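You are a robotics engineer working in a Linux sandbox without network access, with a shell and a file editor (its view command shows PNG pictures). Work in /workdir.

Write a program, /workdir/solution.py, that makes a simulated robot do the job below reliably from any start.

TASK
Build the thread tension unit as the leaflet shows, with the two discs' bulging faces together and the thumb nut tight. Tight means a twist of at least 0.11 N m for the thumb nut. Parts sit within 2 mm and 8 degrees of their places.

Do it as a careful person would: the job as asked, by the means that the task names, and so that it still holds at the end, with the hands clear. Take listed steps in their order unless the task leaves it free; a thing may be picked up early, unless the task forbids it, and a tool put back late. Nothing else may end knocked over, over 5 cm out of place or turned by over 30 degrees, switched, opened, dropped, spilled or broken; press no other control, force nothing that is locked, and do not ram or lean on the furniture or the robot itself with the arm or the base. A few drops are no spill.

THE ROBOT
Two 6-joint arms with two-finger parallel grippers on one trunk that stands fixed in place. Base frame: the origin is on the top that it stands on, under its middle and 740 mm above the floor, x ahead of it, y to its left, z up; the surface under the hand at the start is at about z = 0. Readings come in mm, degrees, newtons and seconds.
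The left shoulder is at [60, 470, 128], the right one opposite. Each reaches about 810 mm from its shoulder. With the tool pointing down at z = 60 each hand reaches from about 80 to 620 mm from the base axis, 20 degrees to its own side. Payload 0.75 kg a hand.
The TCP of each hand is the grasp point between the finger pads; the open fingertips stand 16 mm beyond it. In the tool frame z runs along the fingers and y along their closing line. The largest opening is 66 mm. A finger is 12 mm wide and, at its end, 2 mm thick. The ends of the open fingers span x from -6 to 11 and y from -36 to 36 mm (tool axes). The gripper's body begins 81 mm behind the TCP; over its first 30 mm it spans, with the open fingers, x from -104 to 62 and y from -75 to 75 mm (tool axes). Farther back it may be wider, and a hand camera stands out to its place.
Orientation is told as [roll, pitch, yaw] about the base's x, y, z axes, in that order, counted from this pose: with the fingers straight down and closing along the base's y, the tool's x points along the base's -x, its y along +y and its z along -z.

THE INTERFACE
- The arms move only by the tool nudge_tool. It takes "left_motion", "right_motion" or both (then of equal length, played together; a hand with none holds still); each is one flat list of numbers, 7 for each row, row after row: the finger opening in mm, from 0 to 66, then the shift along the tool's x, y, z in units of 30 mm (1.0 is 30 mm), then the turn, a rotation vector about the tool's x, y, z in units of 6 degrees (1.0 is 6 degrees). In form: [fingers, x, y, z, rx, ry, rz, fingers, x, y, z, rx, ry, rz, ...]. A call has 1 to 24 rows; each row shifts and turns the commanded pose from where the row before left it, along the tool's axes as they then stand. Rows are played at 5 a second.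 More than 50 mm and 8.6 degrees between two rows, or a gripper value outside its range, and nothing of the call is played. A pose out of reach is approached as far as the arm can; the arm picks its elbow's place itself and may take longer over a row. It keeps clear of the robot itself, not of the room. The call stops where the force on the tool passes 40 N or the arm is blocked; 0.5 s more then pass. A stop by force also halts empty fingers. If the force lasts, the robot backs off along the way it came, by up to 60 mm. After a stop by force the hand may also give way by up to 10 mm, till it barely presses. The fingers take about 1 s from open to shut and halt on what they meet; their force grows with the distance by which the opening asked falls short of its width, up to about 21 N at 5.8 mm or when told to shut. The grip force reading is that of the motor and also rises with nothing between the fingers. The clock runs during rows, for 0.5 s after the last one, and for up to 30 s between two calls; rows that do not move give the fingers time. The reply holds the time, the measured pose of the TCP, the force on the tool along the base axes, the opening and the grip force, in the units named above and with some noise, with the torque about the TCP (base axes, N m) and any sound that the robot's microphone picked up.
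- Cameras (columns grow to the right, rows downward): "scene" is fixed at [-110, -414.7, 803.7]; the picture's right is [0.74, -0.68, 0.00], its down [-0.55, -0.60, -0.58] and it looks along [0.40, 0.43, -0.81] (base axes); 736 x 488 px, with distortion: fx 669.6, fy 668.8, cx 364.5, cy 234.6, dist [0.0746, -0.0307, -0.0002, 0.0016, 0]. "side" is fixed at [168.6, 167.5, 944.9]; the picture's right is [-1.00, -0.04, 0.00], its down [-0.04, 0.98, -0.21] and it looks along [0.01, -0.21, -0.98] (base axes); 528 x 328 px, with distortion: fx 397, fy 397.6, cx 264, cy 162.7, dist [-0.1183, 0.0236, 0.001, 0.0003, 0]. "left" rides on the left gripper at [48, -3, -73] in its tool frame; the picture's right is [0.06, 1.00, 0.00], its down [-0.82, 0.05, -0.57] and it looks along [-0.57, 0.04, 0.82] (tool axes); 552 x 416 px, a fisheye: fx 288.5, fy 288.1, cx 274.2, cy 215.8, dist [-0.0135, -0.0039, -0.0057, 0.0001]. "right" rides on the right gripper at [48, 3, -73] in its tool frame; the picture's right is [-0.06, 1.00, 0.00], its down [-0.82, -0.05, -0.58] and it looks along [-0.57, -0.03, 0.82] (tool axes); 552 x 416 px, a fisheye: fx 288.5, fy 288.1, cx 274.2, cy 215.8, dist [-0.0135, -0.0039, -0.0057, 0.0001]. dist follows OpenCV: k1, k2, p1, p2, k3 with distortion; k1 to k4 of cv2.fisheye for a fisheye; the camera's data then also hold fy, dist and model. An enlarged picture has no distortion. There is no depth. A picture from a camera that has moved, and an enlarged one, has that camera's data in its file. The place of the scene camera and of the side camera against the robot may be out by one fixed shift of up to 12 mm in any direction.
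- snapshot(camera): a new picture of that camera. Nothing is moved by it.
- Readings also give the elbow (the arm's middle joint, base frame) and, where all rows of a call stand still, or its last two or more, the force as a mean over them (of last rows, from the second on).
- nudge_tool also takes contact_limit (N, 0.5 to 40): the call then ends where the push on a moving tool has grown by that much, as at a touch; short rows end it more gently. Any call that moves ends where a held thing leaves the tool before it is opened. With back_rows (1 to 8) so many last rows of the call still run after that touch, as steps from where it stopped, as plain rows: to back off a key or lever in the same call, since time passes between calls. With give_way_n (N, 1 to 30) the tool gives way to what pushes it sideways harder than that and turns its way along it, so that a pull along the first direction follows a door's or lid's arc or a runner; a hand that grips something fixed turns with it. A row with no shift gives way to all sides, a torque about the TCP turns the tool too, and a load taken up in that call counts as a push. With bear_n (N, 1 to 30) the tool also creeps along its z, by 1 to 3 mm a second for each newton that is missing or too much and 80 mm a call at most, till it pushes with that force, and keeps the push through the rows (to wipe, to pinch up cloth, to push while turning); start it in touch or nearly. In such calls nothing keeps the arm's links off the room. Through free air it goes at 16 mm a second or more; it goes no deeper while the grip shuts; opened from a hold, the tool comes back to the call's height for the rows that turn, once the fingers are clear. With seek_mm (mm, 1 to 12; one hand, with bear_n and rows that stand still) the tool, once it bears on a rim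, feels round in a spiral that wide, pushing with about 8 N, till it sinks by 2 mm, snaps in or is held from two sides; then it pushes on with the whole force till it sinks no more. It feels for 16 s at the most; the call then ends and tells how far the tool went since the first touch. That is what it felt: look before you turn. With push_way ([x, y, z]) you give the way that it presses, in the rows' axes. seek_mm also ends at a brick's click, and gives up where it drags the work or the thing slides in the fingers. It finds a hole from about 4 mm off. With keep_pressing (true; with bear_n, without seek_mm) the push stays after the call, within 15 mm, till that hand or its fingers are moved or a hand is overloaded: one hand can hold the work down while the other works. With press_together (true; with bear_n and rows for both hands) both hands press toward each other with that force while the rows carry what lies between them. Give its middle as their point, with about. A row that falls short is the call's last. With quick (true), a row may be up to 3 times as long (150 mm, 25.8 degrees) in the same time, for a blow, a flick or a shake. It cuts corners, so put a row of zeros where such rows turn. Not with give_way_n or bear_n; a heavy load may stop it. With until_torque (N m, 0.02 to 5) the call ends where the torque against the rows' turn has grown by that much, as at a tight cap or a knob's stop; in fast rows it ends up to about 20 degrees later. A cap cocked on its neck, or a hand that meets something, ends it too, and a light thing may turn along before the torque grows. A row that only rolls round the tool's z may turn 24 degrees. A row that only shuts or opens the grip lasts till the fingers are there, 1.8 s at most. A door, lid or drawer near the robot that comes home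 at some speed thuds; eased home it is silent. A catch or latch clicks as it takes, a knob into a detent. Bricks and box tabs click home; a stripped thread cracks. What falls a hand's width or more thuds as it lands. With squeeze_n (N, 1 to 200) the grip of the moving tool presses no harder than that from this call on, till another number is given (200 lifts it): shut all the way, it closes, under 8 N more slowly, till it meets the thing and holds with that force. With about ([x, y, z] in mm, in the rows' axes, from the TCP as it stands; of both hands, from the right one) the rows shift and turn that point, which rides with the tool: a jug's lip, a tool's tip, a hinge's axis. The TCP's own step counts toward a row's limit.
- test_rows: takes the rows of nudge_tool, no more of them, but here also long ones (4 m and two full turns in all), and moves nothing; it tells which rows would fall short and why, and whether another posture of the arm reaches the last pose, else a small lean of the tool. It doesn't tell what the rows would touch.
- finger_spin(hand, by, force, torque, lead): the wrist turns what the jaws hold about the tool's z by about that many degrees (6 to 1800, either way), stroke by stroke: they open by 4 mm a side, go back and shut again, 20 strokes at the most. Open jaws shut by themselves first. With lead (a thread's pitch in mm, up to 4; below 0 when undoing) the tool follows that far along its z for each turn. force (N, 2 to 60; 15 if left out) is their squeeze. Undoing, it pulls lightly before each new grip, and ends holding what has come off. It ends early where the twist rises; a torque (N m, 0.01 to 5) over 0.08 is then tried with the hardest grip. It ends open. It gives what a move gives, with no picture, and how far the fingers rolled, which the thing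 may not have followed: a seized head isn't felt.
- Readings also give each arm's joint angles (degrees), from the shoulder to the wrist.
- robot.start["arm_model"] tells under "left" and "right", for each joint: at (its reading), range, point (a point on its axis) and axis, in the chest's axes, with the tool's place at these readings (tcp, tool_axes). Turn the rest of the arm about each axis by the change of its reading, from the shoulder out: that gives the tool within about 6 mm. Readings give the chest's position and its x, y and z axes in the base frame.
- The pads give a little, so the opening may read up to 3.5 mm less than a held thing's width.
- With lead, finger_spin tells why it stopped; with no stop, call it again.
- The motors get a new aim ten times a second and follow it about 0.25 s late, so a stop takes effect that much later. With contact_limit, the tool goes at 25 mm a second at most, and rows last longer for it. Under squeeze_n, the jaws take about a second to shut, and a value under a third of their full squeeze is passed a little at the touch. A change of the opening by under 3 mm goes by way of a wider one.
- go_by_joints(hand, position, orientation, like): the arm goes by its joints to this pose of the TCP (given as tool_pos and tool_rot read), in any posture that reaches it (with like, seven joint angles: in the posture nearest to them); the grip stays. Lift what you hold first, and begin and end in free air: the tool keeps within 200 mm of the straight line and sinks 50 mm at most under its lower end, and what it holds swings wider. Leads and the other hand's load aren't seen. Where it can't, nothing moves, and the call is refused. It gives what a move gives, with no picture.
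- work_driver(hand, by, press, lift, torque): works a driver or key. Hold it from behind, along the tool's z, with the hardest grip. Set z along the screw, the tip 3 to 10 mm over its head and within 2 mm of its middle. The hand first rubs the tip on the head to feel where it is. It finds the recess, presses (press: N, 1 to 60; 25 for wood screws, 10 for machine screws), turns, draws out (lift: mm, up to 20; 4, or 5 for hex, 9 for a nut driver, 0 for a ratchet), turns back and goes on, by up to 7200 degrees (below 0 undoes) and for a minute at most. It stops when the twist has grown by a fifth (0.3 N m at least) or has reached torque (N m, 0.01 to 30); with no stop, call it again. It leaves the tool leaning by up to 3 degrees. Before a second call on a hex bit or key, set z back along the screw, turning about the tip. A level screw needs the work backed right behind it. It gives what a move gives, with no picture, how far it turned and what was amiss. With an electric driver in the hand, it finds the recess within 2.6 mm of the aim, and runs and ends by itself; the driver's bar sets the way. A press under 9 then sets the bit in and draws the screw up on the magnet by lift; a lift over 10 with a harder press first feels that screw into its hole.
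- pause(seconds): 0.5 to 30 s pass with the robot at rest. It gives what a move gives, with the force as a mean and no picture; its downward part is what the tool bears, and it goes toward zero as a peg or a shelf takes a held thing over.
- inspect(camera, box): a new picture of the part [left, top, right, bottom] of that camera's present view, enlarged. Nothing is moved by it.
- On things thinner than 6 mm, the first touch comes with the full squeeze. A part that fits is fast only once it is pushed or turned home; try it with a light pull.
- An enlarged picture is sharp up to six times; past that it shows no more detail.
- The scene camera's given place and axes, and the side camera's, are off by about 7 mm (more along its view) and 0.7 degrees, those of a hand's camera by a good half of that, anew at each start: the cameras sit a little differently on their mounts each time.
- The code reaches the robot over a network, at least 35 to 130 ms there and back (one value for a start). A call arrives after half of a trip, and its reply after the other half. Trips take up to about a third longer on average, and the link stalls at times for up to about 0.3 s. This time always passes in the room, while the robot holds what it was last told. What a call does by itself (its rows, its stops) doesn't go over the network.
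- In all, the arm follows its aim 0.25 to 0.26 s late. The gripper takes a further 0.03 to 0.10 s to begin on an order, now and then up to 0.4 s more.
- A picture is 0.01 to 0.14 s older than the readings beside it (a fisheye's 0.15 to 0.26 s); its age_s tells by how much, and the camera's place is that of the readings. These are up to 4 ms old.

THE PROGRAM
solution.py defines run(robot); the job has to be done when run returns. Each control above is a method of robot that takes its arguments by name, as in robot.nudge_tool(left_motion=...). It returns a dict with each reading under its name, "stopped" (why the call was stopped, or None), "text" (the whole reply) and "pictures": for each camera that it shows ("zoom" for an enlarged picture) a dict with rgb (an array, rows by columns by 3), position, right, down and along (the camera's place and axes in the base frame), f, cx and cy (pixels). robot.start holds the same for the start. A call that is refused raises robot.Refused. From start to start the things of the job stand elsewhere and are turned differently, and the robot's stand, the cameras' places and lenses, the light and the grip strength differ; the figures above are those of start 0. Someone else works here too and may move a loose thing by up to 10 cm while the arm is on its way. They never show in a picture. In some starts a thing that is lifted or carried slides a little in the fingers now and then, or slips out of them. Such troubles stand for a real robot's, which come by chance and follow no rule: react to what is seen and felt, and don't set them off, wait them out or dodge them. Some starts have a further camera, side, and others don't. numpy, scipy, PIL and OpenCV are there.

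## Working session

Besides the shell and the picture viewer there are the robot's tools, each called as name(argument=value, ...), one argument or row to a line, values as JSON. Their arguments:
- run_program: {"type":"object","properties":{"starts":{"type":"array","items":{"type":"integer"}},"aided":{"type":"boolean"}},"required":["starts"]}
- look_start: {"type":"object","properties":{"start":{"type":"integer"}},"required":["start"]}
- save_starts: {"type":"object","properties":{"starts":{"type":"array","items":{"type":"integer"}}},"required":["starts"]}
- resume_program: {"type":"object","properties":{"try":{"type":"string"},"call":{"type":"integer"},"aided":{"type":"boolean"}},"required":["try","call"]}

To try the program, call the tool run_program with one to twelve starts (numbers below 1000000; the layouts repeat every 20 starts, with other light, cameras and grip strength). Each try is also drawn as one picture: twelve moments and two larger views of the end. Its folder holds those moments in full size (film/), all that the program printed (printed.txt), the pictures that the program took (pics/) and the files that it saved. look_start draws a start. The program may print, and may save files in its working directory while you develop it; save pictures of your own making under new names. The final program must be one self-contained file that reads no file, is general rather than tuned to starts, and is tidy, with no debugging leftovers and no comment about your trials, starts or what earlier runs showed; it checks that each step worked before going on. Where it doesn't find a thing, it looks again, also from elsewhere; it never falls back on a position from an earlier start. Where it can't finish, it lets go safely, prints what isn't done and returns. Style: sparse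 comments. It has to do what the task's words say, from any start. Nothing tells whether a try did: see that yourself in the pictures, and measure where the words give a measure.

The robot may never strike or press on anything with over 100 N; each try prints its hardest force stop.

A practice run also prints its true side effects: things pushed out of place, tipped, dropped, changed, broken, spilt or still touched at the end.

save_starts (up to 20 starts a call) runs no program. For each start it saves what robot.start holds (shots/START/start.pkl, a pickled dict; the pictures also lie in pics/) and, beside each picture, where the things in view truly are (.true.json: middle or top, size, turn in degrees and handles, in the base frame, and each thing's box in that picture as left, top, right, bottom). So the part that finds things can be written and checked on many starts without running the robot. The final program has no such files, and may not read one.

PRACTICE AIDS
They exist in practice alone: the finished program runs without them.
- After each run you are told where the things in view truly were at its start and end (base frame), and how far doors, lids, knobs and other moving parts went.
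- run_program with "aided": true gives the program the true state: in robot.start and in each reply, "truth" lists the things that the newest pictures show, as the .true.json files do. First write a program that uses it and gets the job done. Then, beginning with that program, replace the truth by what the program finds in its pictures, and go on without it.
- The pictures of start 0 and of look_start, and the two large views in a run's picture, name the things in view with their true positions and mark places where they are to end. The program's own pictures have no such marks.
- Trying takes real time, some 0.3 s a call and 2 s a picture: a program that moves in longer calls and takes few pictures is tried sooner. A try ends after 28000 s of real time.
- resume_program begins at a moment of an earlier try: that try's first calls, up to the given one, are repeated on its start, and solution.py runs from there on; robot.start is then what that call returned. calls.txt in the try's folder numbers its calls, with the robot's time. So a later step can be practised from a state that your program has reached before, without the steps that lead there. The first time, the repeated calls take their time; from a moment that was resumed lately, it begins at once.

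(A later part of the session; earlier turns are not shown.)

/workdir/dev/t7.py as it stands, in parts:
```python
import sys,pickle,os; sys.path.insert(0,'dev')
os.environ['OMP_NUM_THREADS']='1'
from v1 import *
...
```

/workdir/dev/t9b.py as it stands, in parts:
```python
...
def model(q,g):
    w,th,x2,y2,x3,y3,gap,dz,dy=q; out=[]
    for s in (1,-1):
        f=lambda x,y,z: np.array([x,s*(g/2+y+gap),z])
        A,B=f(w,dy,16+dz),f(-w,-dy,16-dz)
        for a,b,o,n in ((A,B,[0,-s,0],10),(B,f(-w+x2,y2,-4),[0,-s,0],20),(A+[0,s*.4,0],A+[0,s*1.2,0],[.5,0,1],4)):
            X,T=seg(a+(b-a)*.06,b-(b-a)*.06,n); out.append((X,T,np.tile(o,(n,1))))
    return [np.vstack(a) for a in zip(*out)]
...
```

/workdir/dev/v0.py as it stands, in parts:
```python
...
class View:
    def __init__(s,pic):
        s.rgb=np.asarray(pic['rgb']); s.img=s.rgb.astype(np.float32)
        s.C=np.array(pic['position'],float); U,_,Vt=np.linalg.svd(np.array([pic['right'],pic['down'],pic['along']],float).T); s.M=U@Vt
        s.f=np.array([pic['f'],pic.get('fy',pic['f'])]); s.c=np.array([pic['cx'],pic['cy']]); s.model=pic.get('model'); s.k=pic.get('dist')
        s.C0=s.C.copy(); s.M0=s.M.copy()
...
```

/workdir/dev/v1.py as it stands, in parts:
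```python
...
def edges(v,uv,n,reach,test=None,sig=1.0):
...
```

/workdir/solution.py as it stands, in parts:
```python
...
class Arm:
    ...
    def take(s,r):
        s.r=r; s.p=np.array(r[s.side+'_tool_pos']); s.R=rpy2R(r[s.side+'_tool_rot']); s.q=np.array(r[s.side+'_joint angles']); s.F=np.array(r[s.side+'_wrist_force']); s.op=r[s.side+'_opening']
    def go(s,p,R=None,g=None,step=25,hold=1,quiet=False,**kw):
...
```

```bash
cd /workdir; mkdir -p src
cat > dev/build.py <<'EOF'
import sys,glob
s='\n\n'.join(open(f).read().strip('\n')+'\n' for f in sorted(glob.glob('/workdir/src/*.py')))
open('/workdir/dev/sol.py','w').write(s)
for f in sys.argv[1:]: s+='\n\n'+open(f).read()
open('/workdir/solution.py','w').write(s)
EOF
cat > src/10_views.py <<'EOF'
"""Builds the thread tension unit.

Places are in the board frame (mm): origin on the table under the stud, axes along the board.
The hand cameras measure where the hands truly are in that frame.
"""
import copy
from collections import namedtuple

import cv2
import numpy as np
from scipy.ndimage import gaussian_filter1d

EX, EY, UP = np.eye(3)
TOOL_DOWN = np.diag([-1., 1., -1.])

MAT_Z, MAT_CENTRE, MAT_HALF, BOARD_HALF = 11., np.array([25., 0.]), (146., 316.), (150., 320.)
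BLOCK_HALF, BLOCK_Z, BLOCK_BEVEL = (32., 42.), (12., 33.), 1.3
FLANGE_R, FLANGE_Z, STUD_R, STUD_TOP = 14., 46., 3., 90.
TIP_AHEAD = np.array([0., 0., 16.])


class Trouble(Exception):
    pass


def norm(v):
    return np.linalg.norm(v, axis=-1)


def unit(v):
    return v / (norm(v)[..., None] + 1e-12)


def turn(degrees):
    return cv2.Rodrigues(np.radians(np.asarray(degrees, float)))[0]


def turn_of(R):
    w = np.array([R[2, 1] - R[1, 2], R[0, 2] - R[2, 0], R[1, 0] - R[0, 1]]) / 2
    return unit(w) * np.degrees(np.arctan2(norm(w), (np.trace(R) - 1) / 2))


def turn_between(a, b):
    w = np.cross(a, b)
    return turn(unit(w) * np.degrees(np.arctan2(norm(w), a @ b)))


def tilt_of(axis):
    return np.degrees(np.arccos(np.clip(axis[2], -1, 1)))


def orthonormal(M):
    U, _, Vt = np.linalg.svd(M)
    return U @ Vt


def attitude(yaw, lean=0., roll=0.):
    """Fingers down, the camera looking towards yaw; lean swings the fingers that way."""
    return turn(UP * yaw) @ turn(-EY * lean) @ turn(EX * roll) @ TOOL_DOWN


class Pose:
    def __init__(self, p=(0, 0, 0), R=np.eye(3)):
        self.p, self.R = np.array(p, float), R

    def __matmul__(self, other):
        if isinstance(other, Pose):
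            return Pose(self @ other.p, self.R @ other.R)
        return other @ self.R.T + self.p

    def inv(self):
        return Pose(-self.R.T @ self.p, self.R.T)

    def moved(self, shift):
        return Pose(self.p + shift, self.R)


# ---------------------------------------------------------------- pictures

def sample(image, uv):
    return cv2.remap(image, uv[..., 0].astype(np.float32), uv[..., 1].astype(np.float32),
                     cv2.INTER_LINEAR, borderMode=cv2.BORDER_REPLICATE)


def chroma(colour):
    c = np.log(np.maximum(colour, 0) + 6.)
    return np.stack([c[..., 0] - c[..., 1], c[..., 2] - c[..., 1]], -1)


def greenest(image):
    px = cv2.GaussianBlur(image, (0, 0), 2)[::4, ::4].reshape(-1, 3)
    c = chroma(px[(px[:, 1] > 45) & (px.max(1) < 245)])
    if len(c) < 50:
        return np.zeros(2)
    green = -c.mean(1) - .25 * np.abs(c[:, 0] - c[:, 1])
    mode = np.median(c[green >= np.percentile(green, 92)], 0)
    for _ in range(5):
        near = norm(c - mode)
        mode = np.median(c[near <= max(.05, near.min())], 0)
    return mode


class View:
    def __init__(self, picture):
        self.image = np.asarray(picture["rgb"], np.float32)
        self.size = np.array(self.image.shape[1::-1])
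        axes = np.array([picture[k] for k in ("right", "down", "along")], float).T
        self.pose = Pose(picture["position"], orthonormal(axes))
        self.f = np.array([picture["f"], picture.get("fy", picture["f"])], float)
        self.c = np.array([picture["cx"], picture["cy"]], float)
        self.lens, self.k = picture.get("model"), picture.get("dist")
        self.mat = greenest(self.image)

    def seen_from(self, pose):
        other = copy.copy(self)
        other.pose = pose
        return other

    def project(self, X):
        P, k = (X - self.pose.p) @ self.pose.R, self.k
        if self.lens == "fisheye":
            r = norm(P[..., :2]) + 1e-9
            t = np.arctan2(r, P[..., 2])
            s = np.minimum(t, 1.25) ** 2
            xy = P[..., :2] * (t * (1 + s * (k[0] + s * (k[1] + s * (k[2] + s * k[3])))) / r)[..., None]
        else:
            xy = P[..., :2] / np.maximum(P[..., 2:], 1.)
            if self.lens is not None:
                x, y = xy[..., 0], xy[..., 1]
                s = np.minimum(x * x + y * y, 1.5)
                g = 1 + s * (k[0] + s * (k[1] + s * k[4]))
                xy = np.stack([x * g + 2 * k[2] * x * y + k[3] * (s + 2 * x * x),
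                               y * g + k[2] * (s + 2 * y * y) + 2 * k[3] * x * y], -1)
        return xy * self.f + self.c

    def rays(self, uv):
        uv = np.asarray(uv, float).reshape(-1, 1, 2)
        K = np.array([[self.f[0], 0, self.c[0]], [0, self.f[1], self.c[1]], [0, 0, 1]])
        if self.lens is None:
            xy = (uv - self.c) / self.f
        else:
            undistort = cv2.fisheye.undistortPoints if self.lens == "fisheye" else cv2.undistortPoints
            xy = undistort(uv, K, np.array(self.k, float))
        return unit(np.c_[xy[:, 0], np.ones(len(xy))] @ self.pose.R.T)

    def on_plane(self, uv, z):
        d = self.rays(uv)
        return self.pose.p + d * ((z - self.pose.p[2]) / np.minimum(d[:, 2], -.02))[:, None]

    def shows(self, uv, margin=4):
        inside = np.all((uv > margin) & (uv < self.size - 1 - margin), -1)
        if self.lens == "fisheye":
            inside &= norm(uv - self.c) < self.f[0] * .93
        return inside

    def off_mat(self, colour):
        return norm(chroma(colour) - self.mat)


# ---------------------------------------------------------------- fitting outlines to edges

# Points of a model's outline with their tangents and outward directions, and how to find their edge.
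Curve = namedtuple("Curve", "X T O finder weight", defaults=(1.,))
Fit = namedtuple("Fit", "pose share count sd")


def line(a, b, n, outward, finder, weight=1.):
    a, b = np.asarray(a, float), np.asarray(b, float)
    X = a + (b - a) * ((np.arange(n) + .5) / n)[:, None]
    return Curve(X, np.tile(unit(b - a), (n, 1)), np.tile(outward, (n, 1)), finder, weight)


def circle(r, z, n, finder, weight=1., facing=None, least=0.):
    a = (np.arange(n) + .5) * 2 * np.pi / n
    O = np.c_[np.cos(a), np.sin(a), np.zeros(n)]
    if facing is not None:
        O = O[O[:, :2] @ unit(facing[:2]) > least]
    return Curve(O * r + UP * z, np.cross(UP, O), O, finder, weight)


def profiles(image, uv, n, reach, width):
    s = np.arange(-reach, reach + .01, .5)
    P = uv[:, None] + n[:, None] * s[None, :, None]
    t = np.c_[-n[:, 1], n[:, 0]][:, None]
    return s, sum(sample(image, P + k * t) for k in range(-width, width + 1)) / (2 * width + 1)


def edge(test=None):
    """A finder of the strongest near edge whose inner and outer colours pass the test."""
    def finder(view, uv, n, reach):
        s, colours = profiles(view.image, uv, n, reach + 4, 2)
        G = 2 * norm(gaussian_filter1d(colours, 2, axis=1, order=1))
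        s, a, b, c = s[8:-8], G[:, 7:-9], G[:, 8:-8], G[:, 9:-7]
        score = np.sqrt(b) * ((b > a) & (b >= c) & (b > 1.5)) * np.exp(-.5 * (s / (.6 * reach)) ** 2)
        if test is not None:
            smooth = gaussian_filter1d(colours, 1.5, axis=1)
            score = score * test(view, smooth[:, 2:-14], smooth[:, 14:-2])
        i, k = np.arange(len(uv)), score.argmax(1)
        a, b, c = a[i, k], b[i, k], c[i, k]
        return s[k] + .25 * (a - c) / np.minimum(a - 2 * b + c, -1e-6), score[i, k] > 0
    return finder


def leaves_mat(view, inner, outer):
    d = view.off_mat(inner)
    return (d < .1) & (view.off_mat(outer) > d + .04) & (outer[..., 0] > inner[..., 0] + 8) & (inner[..., 1] > 40)


def leaves_block(view, inner, outer):
    c = chroma(inner) - view.mat
    return (view.off_mat(outer) < .09) & (c[..., 1] > .12) & (c[..., 1] - c[..., 0] > .03)


def leaves_finger(view, inner, outer):
    return (outer.sum(-1) > 1.5 * inner.sum(-1)) & (inner.max(-1) < 100)


def block_top_edge(view, uv, n, reach):
    """Finds where the mat's colour sets in, whatever the shading of the block's bevel."""
    if reach > 10:
        return edge(leaves_block)(view, uv, n, reach)
    s, colours = profiles(view.image, uv, n, reach + 6, 3)
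    ok = leaves_block(view, colours[:, :6].mean(1), colours[:, -6:].mean(1))
    if ok.sum() < 3:
        return np.zeros(len(uv)), np.zeros(len(uv), bool)
    light = (colours / 255) ** 2.2
    block, mat = unit(np.median(unit(light[ok, :6].mean(1)), 0)), np.median(light[ok, -6:].mean(1), 0)
    G = gaussian_filter1d(light @ (mat - block * (block @ mat)), 2.4, axis=1, order=1)
    i, k = np.arange(len(uv)), G[:, 12:-12].argmax(1) + 12
    a, b, c = G[i, k - 1], G[i, k], G[i, k + 1]
    return s[k] + .25 * (a - c) / np.minimum(a - 2 * b + c, -1e-12), ok & (b >= a) & (b >= c)


def outline_in(view, curve):
    uv = view.project(curve.X)
    t = unit(view.project(curve.X + .05 * curve.T) - uv)
    n = np.c_[t[:, 1], -t[:, 0]]
    side = ((view.project(curve.X + .05 * curve.O) - uv) * n).sum(1)
    return uv, n * np.where(side < 0, -1, 1)[:, None]


def match_edges(view, curves, reach):
    """For the outline's points in view: the points, their edges' pixels, normals and weights (0: none)."""
    found = [(np.zeros((0, 3)), np.zeros((0, 2)), np.zeros((0, 2)), np.zeros(0))]
    for curve in curves:
        uv, n = outline_in(view, curve)
        seen = view.shows(uv)
        if seen.any():
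            uv, n = uv[seen], n[seen]
            off, ok = curve.finder(view, uv, n, reach)
            found.append((curve.X[seen], uv + n * off[:, None], n, ok * curve.weight))
    return [np.concatenate(column) for column in zip(*found)]


def fit_pose(views, model, guess, sd, reaches, pivot=None, start=None):
    """Moves a rigid model till its outline lies on the pictures' edges.

    model(eye, view) gives its curves. sd is the guess's doubt: mm, and degrees about the pivot.
    reaches are the distances (pixels) over which edges are sought, round by round.
    """
    pivot = guess.p if pivot is None else pivot
    prior = np.diag(1 / np.asarray(sd, float) ** 2)

    def placed(x):
        R = turn(x[3:])
        return Pose(pivot + x[:3] + R @ (guess.p - pivot), R @ guess.R)

    def misfit(x):
        back = placed(x).inv()
        return np.concatenate([((v.seen_from(back @ v.pose).project(X) - U) * N).sum(1)
                               for v, (X, U, N, _) in zip(views, matches)])

    x = np.zeros(6)
    if start is not None:
        x[3:] = turn_of(start.R @ guess.R.T)
        x[:3] = start.p - placed(x).p
    for reach in reaches:
        local = [v.seen_from(placed(x).inv() @ v.pose) for v in views]
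        matches = [match_edges(v, model(v.pose.p, v), reach) for v in local]
        weight = np.concatenate([m[3] for m in matches])
        r = misfit(x)
        J = np.stack([misfit(x + .01 * e) - r for e in np.eye(6)], 1) / .01
        for scale in np.maximum(reach * np.array([.5, .3, .2, .15, .15]), .45):
            # Neighbouring points share their errors, so each counts for little.
            w = .15 * weight / (scale ** 2 + r ** 2) / (1 + (r / (3 * scale)) ** 2)
            H = J.T @ (J * w[:, None]) + prior
            step = -np.linalg.solve(H, J.T @ (w * r) + prior @ x)
            x, r = x + step, r + J @ step
    good = (weight > 0) & (np.abs(r) < 1.)
    return Fit(placed(x), good.sum() / max(len(r), 1), good.sum(), np.sqrt(np.diag(np.linalg.inv(H))))


def board_outline(eye, view):
    curves, b = [], BLOCK_BEVEL
    for k, sign in ((0, 1), (0, -1), (1, 1), (1, -1)):
        O, T = sign * np.eye(3)[k], np.eye(3)[1 - k]
        mid, half = np.r_[MAT_CENTRE, MAT_Z] + O * MAT_HALF[k], MAT_HALF[1 - k] - 3
        curves.append(line(mid - T * half, mid + T * half, int(half / 3), O, edge(leaves_mat), .6))
        beyond = (eye @ O - BLOCK_HALF[k]) / (eye[2] - MAT_Z)
        mid = O * (BLOCK_HALF[k] - b) + UP * (BLOCK_Z[0] + b if beyond > 0 else BLOCK_Z[1] - b)
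        n = unit(np.cross(T, mid - eye))
        n, half = n * np.sign(n @ O), BLOCK_HALF[1 - k] - 3
        finder, weight = (block_top_edge, 1.) if beyond < .02 else (edge(leaves_block), .3)
        count = int(half * (.4 if view.lens else 1))
        curves.append(line(mid + b * n - T * half, mid + b * n + T * half, count, n, finder, weight))
    return curves


def finger_outline(opening):
    """The fingers' ends, from the middle between the tips."""
    curves = []
    for s in (1, -1):
        near, far = np.array([5., s * opening / 2, 0]), np.array([-5., s * opening / 2, 0])
        curves += [line(near - EX, far + EX, 12, -s * EY, edge(leaves_finger)),
                   line(far + [-.5, s * .14, -1.3], far + [-6., s * 1.7, -16], 16, -s * EY, edge(leaves_finger)),
                   line(near + [.4, s * 3.3, -2], near + [2.7, s * 8.9, -14], 16, s * EY + UP, edge(leaves_finger))]
    return curves


def best_shift(view, curves, shifts, contrast):
    """The shift of an outline at which the colours on its two sides differ most as they should."""
    uv, n = (np.concatenate(a) for a in zip(*(outline_in(view, c) for c in curves)))
    at = view.project(np.concatenate([c.X for c in curves]) + shifts[:, None])
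    gap = 2. + view.f[0] / 300
    score = contrast(view, sample(view.image, at - gap * n), sample(view.image, at + gap * n))
    return shifts[(score * view.shows(at)).sum(1).argmax()]


def grid(*axes):
    return np.stack(np.meshgrid(*axes, indexing="ij"), -1).reshape(-1, len(axes))


def find_fingertips(view, opening):
    """The middle between the fingertips, for a view that is posed in the tool's frame."""
    curves, span = finger_outline(opening), np.arange(-12., 12.1, .8)
    shifts = TIP_AHEAD + grid(span, span, np.arange(-12., 12.1, 1.5)) @ view.pose.R.T
    guess = Pose(best_shift(view, curves, shifts, leaves_finger))
    return fit_pose([view], lambda eye, v: curves, guess, [5, 5, 5, .01, .01, .01], (6, 4, 3, 2))
EOF
python3 dev/build.py; cat > dev/u.py <<'EOF'
import sys,pickle,json,glob,os; sys.path.insert(0,'/workdir/dev')
os.environ['OMP_NUM_THREADS']='1'
from sol import *
from v0 import save
np.set_printoptions(precision=2, suppress=True, linewidth=200)
def start(s): return pickle.load(open(f'/workdir/shots/{s}/start.pkl','rb'))
def truth(s): return json.load(open(f'/workdir/shots/{s}/pics/000_scene.true.json'))['things']
def rd(r,h):
    a=r[h+'_tool_rot']; return Pose(r[h+'_tool_pos'],turn(UP*a[2])@turn(EY*a[1])@turn(EX*a[0])@TOOL_DOWN)
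def draw(v,X,scale=1,im=None,col=(255,0,255),rad=10):
    if im is None: im=cv2.resize(v.image.astype(np.uint8),None,fx=scale,fy=scale,interpolation=cv2.INTER_CUBIC)
    for u in (v.project(np.asarray(X).reshape(-1,3))+.5)*scale-.5:
        if np.all(np.abs(u)<1e4): cv2.circle(im,(int(round(u[0]*16)),int(round(u[1]*16))),rad,col,-1,cv2.LINE_AA,4)
    return im
def label(im,t,y=14): cv2.putText(im,t,(3,y),0,.45,(0,0,0),3); cv2.putText(im,t,(3,y),0,.45,(255,255,0),1); return im
def pts(curves): return np.vstack([c.X for c in curves])
EOF
cat > dev/t10.py <<'EOF'
from u import *
P=[]
for s in range(20):
    d=start(s)
    for h in ('left','right'):
        v=View(d['pictures'][h]); v.pose=rd(d,h).inv()@v.pose; f=find_fingertips(v,d[h+'_opening']); P.append(np.r_[f.pose.p,f.share])
P=np.array(P); print(P[:,3]); G=P[P[:,3]>.8]; print(len(G),G.mean(0),G.std(0),np.abs(G-G.mean(0)).max(0))
for run,s in (('004_start0',0),('004_start7',7)):
    D=pickle.load(open(f'runs/{run}/log.pkl','rb'))
    for e in D['log']:
        if e['tag']=='fingers' and e['op']>40:
            v=View(e['pic']); v.pose=Pose(e['p'],e['R']).inv()@v.pose; f=find_fingertips(v,e['op']); print(e['side'],e['op'],f.pose.p,f.share,P[2*s+(e['side']=='right')])
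EOF
time python3 dev/t10.py
```

```text
[0.99 1.   0.82 1.   0.65 0.88 1.   1.   1.   0.82 1.   1.   0.86 0.68 1.   1.   0.86 0.75 0.48 1.   1.   1.   0.76 0.82 0.99 0.81 0.49 0.82 1.   1.   0.97 1.   1.   1.   0.62 0.73 0.82 0.82 0.76
 1.  ]
31 [ 3.29  0.24 15.6   0.94] [2.42 2.67 3.96 0.08] [5.31 7.55 8.84 0.14]
left 65.9 [ 3.75  1.09 17.84] 0.8452380952380952 [ 3.98  0.85 17.99  0.99]
left 44.9 [ 3.75  1.04 17.91] 0.8181818181818182 [ 3.98  0.85 17.99  0.99]
right 65.9 [6.74 1.81 7.3 ] 0.8732394366197183 [7.14 1.59 6.77 1.  ]
right 44.9 [6.77 1.63 7.31] 0.9545454545454546 [7.14 1.59 6.77 1.  ]
left 66.0 [ 5.12  3.22 11.35] 0.7733333333333333 [ 5.28  3.11 11.28  1.  ]
left 45.1 [ 5.37  2.83 11.89] 0.9886363636363636 [ 5.28  3.11 11.28  1.  ]
right 66.0 [ 1.71 -3.92 18.04] 0.8481012658227848 [ 2.02 -4.23 18.17  1.  ]
right 45.1 [ 1.52 -4.14 18.22] 0.875 [ 2.02 -4.23 18.17  1.  ]
real	0m12.715s
user	0m11.841s
sys	0m1.126s
```

```bash
cd /workdir; ls; ls src dev runs; cat src/10_views.py
```

```text
dev
pics
runs
shots
solution.py
src
start0
v
dev:
base0.py
build.py
kin0.py
mont.py
plot.py
sol.py
t1.py
t10.py
t2.py
t3.py
t4.py
t5.py
t6.py
t7.py
t8.py
t9.py
t9b.py
u.py
v0.py
v1.py

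runs:
002_start3
003_start3
004_start0
004_start7
005_start3
006_start3
007_start3
008_start3

src:
10_views.py
"""Builds the thread tension unit.

Places are in the board frame (mm): origin on the table under the stud, axes along the board.
The hand cameras measure where the hands truly are in that frame.
"""
import copy
from collections import namedtuple

import cv2
import numpy as np
from scipy.ndimage import gaussian_filter1d

EX, EY, UP = np.eye(3)
TOOL_DOWN = np.diag([-1., 1., -1.])

MAT_Z, MAT_CENTRE, MAT_HALF, BOARD_HALF = 11., np.array([25., 0.]), (146., 316.), (150., 320.)
BLOCK_HALF, BLOCK_Z, BLOCK_BEVEL = (32., 42.), (12., 33.), 1.3
FLANGE_R, FLANGE_Z, STUD_R, STUD_TOP = 14., 46., 3., 90.
TIP_AHEAD = np.array([0., 0., 16.])


class Trouble(Exception):
    pass


def norm(v):
    return np.linalg.norm(v, axis=-1)


def unit(v):
    return v / (norm(v)[..., None] + 1e-12)


def turn(degrees):
    return cv2.Rodrigues(np.radians(np.asarray(degrees, float)))[0]


def turn_of(R):
    w = np.array([R[2, 1] - R[1, 2], R[0, 2] - R[2, 0], R[1, 0] - R[0, 1]]) / 2
    return unit(w) * np.degrees(np.arctan2(norm(w), (np.trace(R) - 1) / 2))


def turn_between(a, b):
    w = np.cross(a, b)
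    return turn(unit(w) * np.degrees(np.arctan2(norm(w), a @ b)))


def tilt_of(axis):
    return np.degrees(np.arccos(np.clip(axis[2], -1, 1)))


def orthonormal(M):
    U, _, Vt = np.linalg.svd(M)
    return U @ Vt


def attitude(yaw, lean=0., roll=0.):
    """Fingers down, the camera looking towards yaw; lean swings the fingers that way."""
    return turn(UP * yaw) @ turn(-EY * lean) @ turn(EX * roll) @ TOOL_DOWN


class Pose:
    def __init__(self, p=(0, 0, 0), R=np.eye(3)):
        self.p, self.R = np.array(p, float), R

    def __matmul__(self, other):
        if isinstance(other, Pose):
            return Pose(self @ other.p, self.R @ other.R)
        return other @ self.R.T + self.p

    def inv(self):
        return Pose(-self.R.T @ self.p, self.R.T)

    def moved(self, shift):
        return Pose(self.p + shift, self.R)


# ---------------------------------------------------------------- pictures

def sample(image, uv):
    return cv2.remap(image, uv[..., 0].astype(np.float32), uv[..., 1].astype(np.float32),
                     cv2.INTER_LINEAR, borderMode=cv2.BORDER_REPLICATE)


def chroma(colour):
    c = np.log(np.maximum(colour, 0) + 6.)
    return np.stack([c[..., 0] - c[..., 1], c[..., 2] - c[..., 1]], -1)


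def greenest(image):
    px = cv2.GaussianBlur(image, (0, 0), 2)[::4, ::4].reshape(-1, 3)
    c = chroma(px[(px[:, 1] > 45) & (px.max(1) < 245)])
    if len(c) < 50:
        return np.zeros(2)
    green = -c.mean(1) - .25 * np.abs(c[:, 0] - c[:, 1])
    mode = np.median(c[green >= np.percentile(green, 92)], 0)
    for _ in range(5):
        near = norm(c - mode)
        mode = np.median(c[near <= max(.05, near.min())], 0)
    return mode


class View:
    def __init__(self, picture):
        self.image = np.asarray(picture["rgb"], np.float32)
        self.size = np.array(self.image.shape[1::-1])
        axes = np.array([picture[k] for k in ("right", "down", "along")], float).T
        self.pose = Pose(picture["position"], orthonormal(axes))
        self.f = np.array([picture["f"], picture.get("fy", picture["f"])], float)
        self.c = np.array([picture["cx"], picture["cy"]], float)
        self.lens, self.k = picture.get("model"), picture.get("dist")
        self.mat = greenest(self.image)

    def seen_from(self, pose):
        other = copy.copy(self)
        other.pose = pose
        return other

    def project(self, X):
        P, k = (X - self.pose.p) @ self.pose.R, self.k
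        if self.lens == "fisheye":
            r = norm(P[..., :2]) + 1e-9
            t = np.arctan2(r, P[..., 2])
            s = np.minimum(t, 1.25) ** 2
            xy = P[..., :2] * (t * (1 + s * (k[0] + s * (k[1] + s * (k[2] + s * k[3])))) / r)[..., None]
        else:
            xy = P[..., :2] / np.maximum(P[..., 2:], 1.)
            if self.lens is not None:
                x, y = xy[..., 0], xy[..., 1]
                s = np.minimum(x * x + y * y, 1.5)
                g = 1 + s * (k[0] + s * (k[1] + s * k[4]))
                xy = np.stack([x * g + 2 * k[2] * x * y + k[3] * (s + 2 * x * x),
                               y * g + k[2] * (s + 2 * y * y) + 2 * k[3] * x * y], -1)
        return xy * self.f + self.c

    def rays(self, uv):
        uv = np.asarray(uv, float).reshape(-1, 1, 2)
        K = np.array([[self.f[0], 0, self.c[0]], [0, self.f[1], self.c[1]], [0, 0, 1]])
        if self.lens is None:
            xy = (uv - self.c) / self.f
        else:
            undistort = cv2.fisheye.undistortPoints if self.lens == "fisheye" else cv2.undistortPoints
            xy = undistort(uv, K, np.array(self.k, float))
        return unit(np.c_[xy[:, 0], np.ones(len(xy))] @ self.pose.R.T)

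    def on_plane(self, uv, z):
        d = self.rays(uv)
        return self.pose.p + d * ((z - self.pose.p[2]) / np.minimum(d[:, 2], -.02))[:, None]

    def shows(self, uv, margin=4):
        inside = np.all((uv > margin) & (uv < self.size - 1 - margin), -1)
        if self.lens == "fisheye":
            inside &= norm(uv - self.c) < self.f[0] * .93
        return inside

    def off_mat(self, colour):
        return norm(chroma(colour) - self.mat)


# ---------------------------------------------------------------- fitting outlines to edges

# Points of a model's outline with their tangents and outward directions, and how to find their edge.
Curve = namedtuple("Curve", "X T O finder weight", defaults=(1.,))
Fit = namedtuple("Fit", "pose share count sd")


def line(a, b, n, outward, finder, weight=1.):
    a, b = np.asarray(a, float), np.asarray(b, float)
    X = a + (b - a) * ((np.arange(n) + .5) / n)[:, None]
    return Curve(X, np.tile(unit(b - a), (n, 1)), np.tile(outward, (n, 1)), finder, weight)


def circle(r, z, n, finder, weight=1., facing=None, least=0.):
    a = (np.arange(n) + .5) * 2 * np.pi / n
    O = np.c_[np.cos(a), np.sin(a), np.zeros(n)]
    if facing is not None:
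        O = O[O[:, :2] @ unit(facing[:2]) > least]
    return Curve(O * r + UP * z, np.cross(UP, O), O, finder, weight)


def profiles(image, uv, n, reach, width):
    s = np.arange(-reach, reach + .01, .5)
    P = uv[:, None] + n[:, None] * s[None, :, None]
    t = np.c_[-n[:, 1], n[:, 0]][:, None]
    return s, sum(sample(image, P + k * t) for k in range(-width, width + 1)) / (2 * width + 1)


def edge(test=None):
    """A finder of the strongest near edge whose inner and outer colours pass the test."""
    def finder(view, uv, n, reach):
        s, colours = profiles(view.image, uv, n, reach + 4, 2)
        G = 2 * norm(gaussian_filter1d(colours, 2, axis=1, order=1))
        s, a, b, c = s[8:-8], G[:, 7:-9], G[:, 8:-8], G[:, 9:-7]
        score = np.sqrt(b) * ((b > a) & (b >= c) & (b > 1.5)) * np.exp(-.5 * (s / (.6 * reach)) ** 2)
        if test is not None:
            smooth = gaussian_filter1d(colours, 1.5, axis=1)
            score = score * test(view, smooth[:, 2:-14], smooth[:, 14:-2])
        i, k = np.arange(len(uv)), score.argmax(1)
        a, b, c = a[i, k], b[i, k], c[i, k]
        return s[k] + .25 * (a - c) / np.minimum(a - 2 * b + c, -1e-6), score[i, k] > 0
    return finder


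def leaves_mat(view, inner, outer):
    d = view.off_mat(inner)
    return (d < .1) & (view.off_mat(outer) > d + .04) & (outer[..., 0] > inner[..., 0] + 8) & (inner[..., 1] > 40)


def leaves_block(view, inner, outer):
    c = chroma(inner) - view.mat
    return (view.off_mat(outer) < .09) & (c[..., 1] > .12) & (c[..., 1] - c[..., 0] > .03)


def leaves_finger(view, inner, outer):
    return (outer.sum(-1) > 1.5 * inner.sum(-1)) & (inner.max(-1) < 100)


def block_top_edge(view, uv, n, reach):
    """Finds where the mat's colour sets in, whatever the shading of the block's bevel."""
    if reach > 10:
        return edge(leaves_block)(view, uv, n, reach)
    s, colours = profiles(view.image, uv, n, reach + 6, 3)
    ok = leaves_block(view, colours[:, :6].mean(1), colours[:, -6:].mean(1))
    if ok.sum() < 3:
        return np.zeros(len(uv)), np.zeros(len(uv), bool)
    light = (colours / 255) ** 2.2
    block, mat = unit(np.median(unit(light[ok, :6].mean(1)), 0)), np.median(light[ok, -6:].mean(1), 0)
    G = gaussian_filter1d(light @ (mat - block * (block @ mat)), 2.4, axis=1, order=1)
    i, k = np.arange(len(uv)), G[:, 12:-12].argmax(1) + 12
    a, b, c = G[i, k - 1], G[i, k], G[i, k + 1]
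    return s[k] + .25 * (a - c) / np.minimum(a - 2 * b + c, -1e-12), ok & (b >= a) & (b >= c)


def outline_in(view, curve):
    uv = view.project(curve.X)
    t = unit(view.project(curve.X + .05 * curve.T) - uv)
    n = np.c_[t[:, 1], -t[:, 0]]
    side = ((view.project(curve.X + .05 * curve.O) - uv) * n).sum(1)
    return uv, n * np.where(side < 0, -1, 1)[:, None]


def match_edges(view, curves, reach):
    """For the outline's points in view: the points, their edges' pixels, normals and weights (0: none)."""
    found = [(np.zeros((0, 3)), np.zeros((0, 2)), np.zeros((0, 2)), np.zeros(0))]
    for curve in curves:
        uv, n = outline_in(view, curve)
        seen = view.shows(uv)
        if seen.any():
            uv, n = uv[seen], n[seen]
            off, ok = curve.finder(view, uv, n, reach)
            found.append((curve.X[seen], uv + n * off[:, None], n, ok * curve.weight))
    return [np.concatenate(column) for column in zip(*found)]


def fit_pose(views, model, guess, sd, reaches, pivot=None, start=None):
    """Moves a rigid model till its outline lies on the pictures' edges.

    model(eye, view) gives its curves. sd is the guess's doubt: mm, and degrees about the pivot.
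    reaches are the distances (pixels) over which edges are sought, round by round.
    """
    pivot = guess.p if pivot is None else pivot
    prior = np.diag(1 / np.asarray(sd, float) ** 2)

    def placed(x):
        R = turn(x[3:])
        return Pose(pivot + x[:3] + R @ (guess.p - pivot), R @ guess.R)

    def misfit(x):
        back = placed(x).inv()
        return np.concatenate([((v.seen_from(back @ v.pose).project(X) - U) * N).sum(1)
                               for v, (X, U, N, _) in zip(views, matches)])

    x = np.zeros(6)
    if start is not None:
        x[3:] = turn_of(start.R @ guess.R.T)
        x[:3] = start.p - placed(x).p
    for reach in reaches:
        local = [v.seen_from(placed(x).inv() @ v.pose) for v in views]
        matches = [match_edges(v, model(v.pose.p, v), reach) for v in local]
        weight = np.concatenate([m[3] for m in matches])
        r = misfit(x)
        J = np.stack([misfit(x + .01 * e) - r for e in np.eye(6)], 1) / .01
        for scale in np.maximum(reach * np.array([.5, .3, .2, .15, .15]), .45):
            # Neighbouring points share their errors, so each counts for little.
            w = .15 * weight / (scale ** 2 + r ** 2) / (1 + (r / (3 * scale)) ** 2)
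            H = J.T @ (J * w[:, None]) + prior
            step = -np.linalg.solve(H, J.T @ (w * r) + prior @ x)
            x, r = x + step, r + J @ step
    good = (weight > 0) & (np.abs(r) < 1.)
    return Fit(placed(x), good.sum() / max(len(r), 1), good.sum(), np.sqrt(np.diag(np.linalg.inv(H))))


def board_outline(eye, view):
    curves, b = [], BLOCK_BEVEL
    for k, sign in ((0, 1), (0, -1), (1, 1), (1, -1)):
        O, T = sign * np.eye(3)[k], np.eye(3)[1 - k]
        mid, half = np.r_[MAT_CENTRE, MAT_Z] + O * MAT_HALF[k], MAT_HALF[1 - k] - 3
        curves.append(line(mid - T * half, mid + T * half, int(half / 3), O, edge(leaves_mat), .6))
        beyond = (eye @ O - BLOCK_HALF[k]) / (eye[2] - MAT_Z)
        mid = O * (BLOCK_HALF[k] - b) + UP * (BLOCK_Z[0] + b if beyond > 0 else BLOCK_Z[1] - b)
        n = unit(np.cross(T, mid - eye))
        n, half = n * np.sign(n @ O), BLOCK_HALF[1 - k] - 3
        finder, weight = (block_top_edge, 1.) if beyond < .02 else (edge(leaves_block), .3)
        count = int(half * (.4 if view.lens else 1))
        curves.append(line(mid + b * n - T * half, mid + b * n + T * half, count, n, finder, weight))
    return curves


def finger_outline(opening):
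    """The fingers' ends, from the middle between the tips."""
    curves = []
    for s in (1, -1):
        near, far = np.array([5., s * opening / 2, 0]), np.array([-5., s * opening / 2, 0])
        curves += [line(near - EX, far + EX, 12, -s * EY, edge(leaves_finger)),
                   line(far + [-.5, s * .14, -1.3], far + [-6., s * 1.7, -16], 16, -s * EY, edge(leaves_finger)),
                   line(near + [.4, s * 3.3, -2], near + [2.7, s * 8.9, -14], 16, s * EY + UP, edge(leaves_finger))]
    return curves


def best_shift(view, curves, shifts, contrast):
    """The shift of an outline at which the colours on its two sides differ most as they should."""
    uv, n = (np.concatenate(a) for a in zip(*(outline_in(view, c) for c in curves)))
    at = view.project(np.concatenate([c.X for c in curves]) + shifts[:, None])
    gap = 2. + view.f[0] / 300
    score = contrast(view, sample(view.image, at - gap * n), sample(view.image, at + gap * n))
    return shifts[(score * view.shows(at)).sum(1).argmax()]


def grid(*axes):
    return np.stack(np.meshgrid(*axes, indexing="ij"), -1).reshape(-1, len(axes))


def find_fingertips(view, opening):
    """The middle between the fingertips, for a view that is posed in the tool's frame."""
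    curves, span = finger_outline(opening), np.arange(-12., 12.1, .8)
    shifts = TIP_AHEAD + grid(span, span, np.arange(-12., 12.1, 1.5)) @ view.pose.R.T
    guess = Pose(best_shift(view, curves, shifts, leaves_finger))
    return fit_pose([view], lambda eye, v: curves, guess, [5, 5, 5, .01, .01, .01], (6, 4, 3, 2))
```

```bash
cd /workdir; cat dev/kin0.py dev/base0.py dev/u.py dev/build.py
```

```text
JJ=[0,1,3,4,5,6]
class Kin:
    def __init__(s,start,side):
        m=start['arm_model'][side]; o=np.array(start['chest position'])
        s.at=np.array(m['at'])[JJ]; s.pt=np.array(m['point'])[JJ]+o; ax=np.array(m['axis'])[JJ]; s.ax=ax/np.linalg.norm(ax,axis=1,keepdims=True)
        s.p=np.array(m['tcp'])+o; s.R=Rot.from_matrix(np.array(m['tool_axes']).T).as_matrix()
    def fk(s,q):
        R=np.eye(3); t=np.zeros(3); A=[];P=[]
        for a,p,d in zip(s.ax,s.pt,np.radians(q-s.at)):
            A.append(R@a); P.append(R@p+t); r=Rot.from_rotvec(a*d).as_matrix(); t=t+R@(p-r@p); R=R@r
        p=R@s.p+t; A=np.array(A)
        return p,R@s.R,np.vstack([np.cross(A,p-np.array(P)).T*np.pi/180,A.T])
    def ik(s,p,R,q):
        q=q.copy()
        for _ in range(8):
            pp,RR,J=s.fk(q); q+=np.linalg.solve(J,np.r_[p-pp,np.degrees(Rot.from_matrix(R@RR.T).as_rotvec())])
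        return q
def playq(A,K,qs,g=None,**kw):
    rows=[]; p,R=A.cp,A.cR
    if g is not None: A.g=g
    for q in qs:
        pp,RR,_=K.fk(q); rows+=[A.g,*(R.T@(pp-p)/30),*(np.degrees(Rot.from_matrix(R.T@RR).as_rotvec())/6)]; p,R=pp,RR
    r=A.robot.nudge_tool(**{A.side+'_motion':[float(x) for x in rows]},**kw); A.cp,A.cR=p,R; A.take(r); return r
import numpy as np, pickle
from scipy.spatial.transform import Rotation as Rot
np.set_printoptions(precision=2, suppress=True, linewidth=200)
R0=np.diag([-1.,1.,-1.])
def rpy2R(r): return Rot.from_euler('xyz',r,degrees=True).as_matrix()@R0
def R2rpy(R): return Rot.from_matrix(R@R0.T).as_euler('xyz',degrees=True)
class Arm:
    def __init__(s,robot,side):
        s.robot=robot; s.side=side; s.take(robot.start); s.cp=s.p.copy(); s.cR=s.R.copy(); s.g=66.
    def take(s,r):
        s.r=r; s.p=np.array(r[s.side+'_tool_pos']); s.R=rpy2R(r[s.side+'_tool_rot']); s.q=np.array(r[s.side+'_joint angles']); s.F=np.array(r[s.side+'_wrist_force']); s.op=r[s.side+'_opening']
    def go(s,p,R=None,g=None,step=25,hold=1,quiet=False,**kw):
        p=np.array(p,float); R=s.cR if R is None else R
        if g is not None: s.g=g
        rv=Rot.from_matrix(s.cR.T@R).as_rotvec()
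        n=max(1,int(np.ceil(max(np.linalg.norm(p-s.cp)/step,np.degrees(np.linalg.norm(rv))/7))))
        rows=[];Rc=s.cR
        for i in range(n):
            rows.append([s.g,*(Rc.T@(p-s.cp)/n/30),*(np.degrees(rv)/n/6)]); Rc=Rc@Rot.from_rotvec(rv/n).as_matrix()
        rows+= [[s.g,0,0,0,0,0,0]]*hold
        for k in range(0,len(rows),24):
            r=s.robot.nudge_tool(**{s.side+'_motion':[float(x) for row in rows[k:k+24] for x in row]},**kw)
        s.cp=p; s.cR=R; s.take(r)
        if not quiet: print(s.side,'t',r['t'],'cmd',p,R2rpy(R),'err',s.p-p,np.degrees(Rot.from_matrix(s.R@R.T).as_rotvec()),'F',s.F,'op',s.op,r['stopped'],list(r['pictures']))
        return r
import sys,pickle,json,glob,os; sys.path.insert(0,'/workdir/dev')
os.environ['OMP_NUM_THREADS']='1'
from sol import *
from v0 import save
np.set_printoptions(precision=2, suppress=True, linewidth=200)
def start(s): return pickle.load(open(f'/workdir/shots/{s}/start.pkl','rb'))
def truth(s): return json.load(open(f'/workdir/shots/{s}/pics/000_scene.true.json'))['things']
def rd(r,h):
    a=r[h+'_tool_rot']; return Pose(r[h+'_tool_pos'],turn(UP*a[2])@turn(EY*a[1])@turn(EX*a[0])@TOOL_DOWN)
def draw(v,X,scale=1,im=None,col=(255,0,255),rad=10):
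    if im is None: im=cv2.resize(v.image.astype(np.uint8),None,fx=scale,fy=scale,interpolation=cv2.INTER_CUBIC)
    for u in (v.project(np.asarray(X).reshape(-1,3))+.5)*scale-.5:
        if np.all(np.abs(u)<1e4): cv2.circle(im,(int(round(u[0]*16)),int(round(u[1]*16))),rad,col,-1,cv2.LINE_AA,4)
    return im
def label(im,t,y=14): cv2.putText(im,t,(3,y),0,.45,(0,0,0),3); cv2.putText(im,t,(3,y),0,.45,(255,255,0),1); return im
def pts(curves): return np.vstack([c.X for c in curves])
import sys,glob
s='\n\n'.join(open(f).read().strip('\n')+'\n' for f in sorted(glob.glob('/workdir/src/*.py')))
open('/workdir/dev/sol.py','w').write(s)
for f in sys.argv[1:]: s+='\n\n'+open(f).read()
open('/workdir/solution.py','w').write(s)
```

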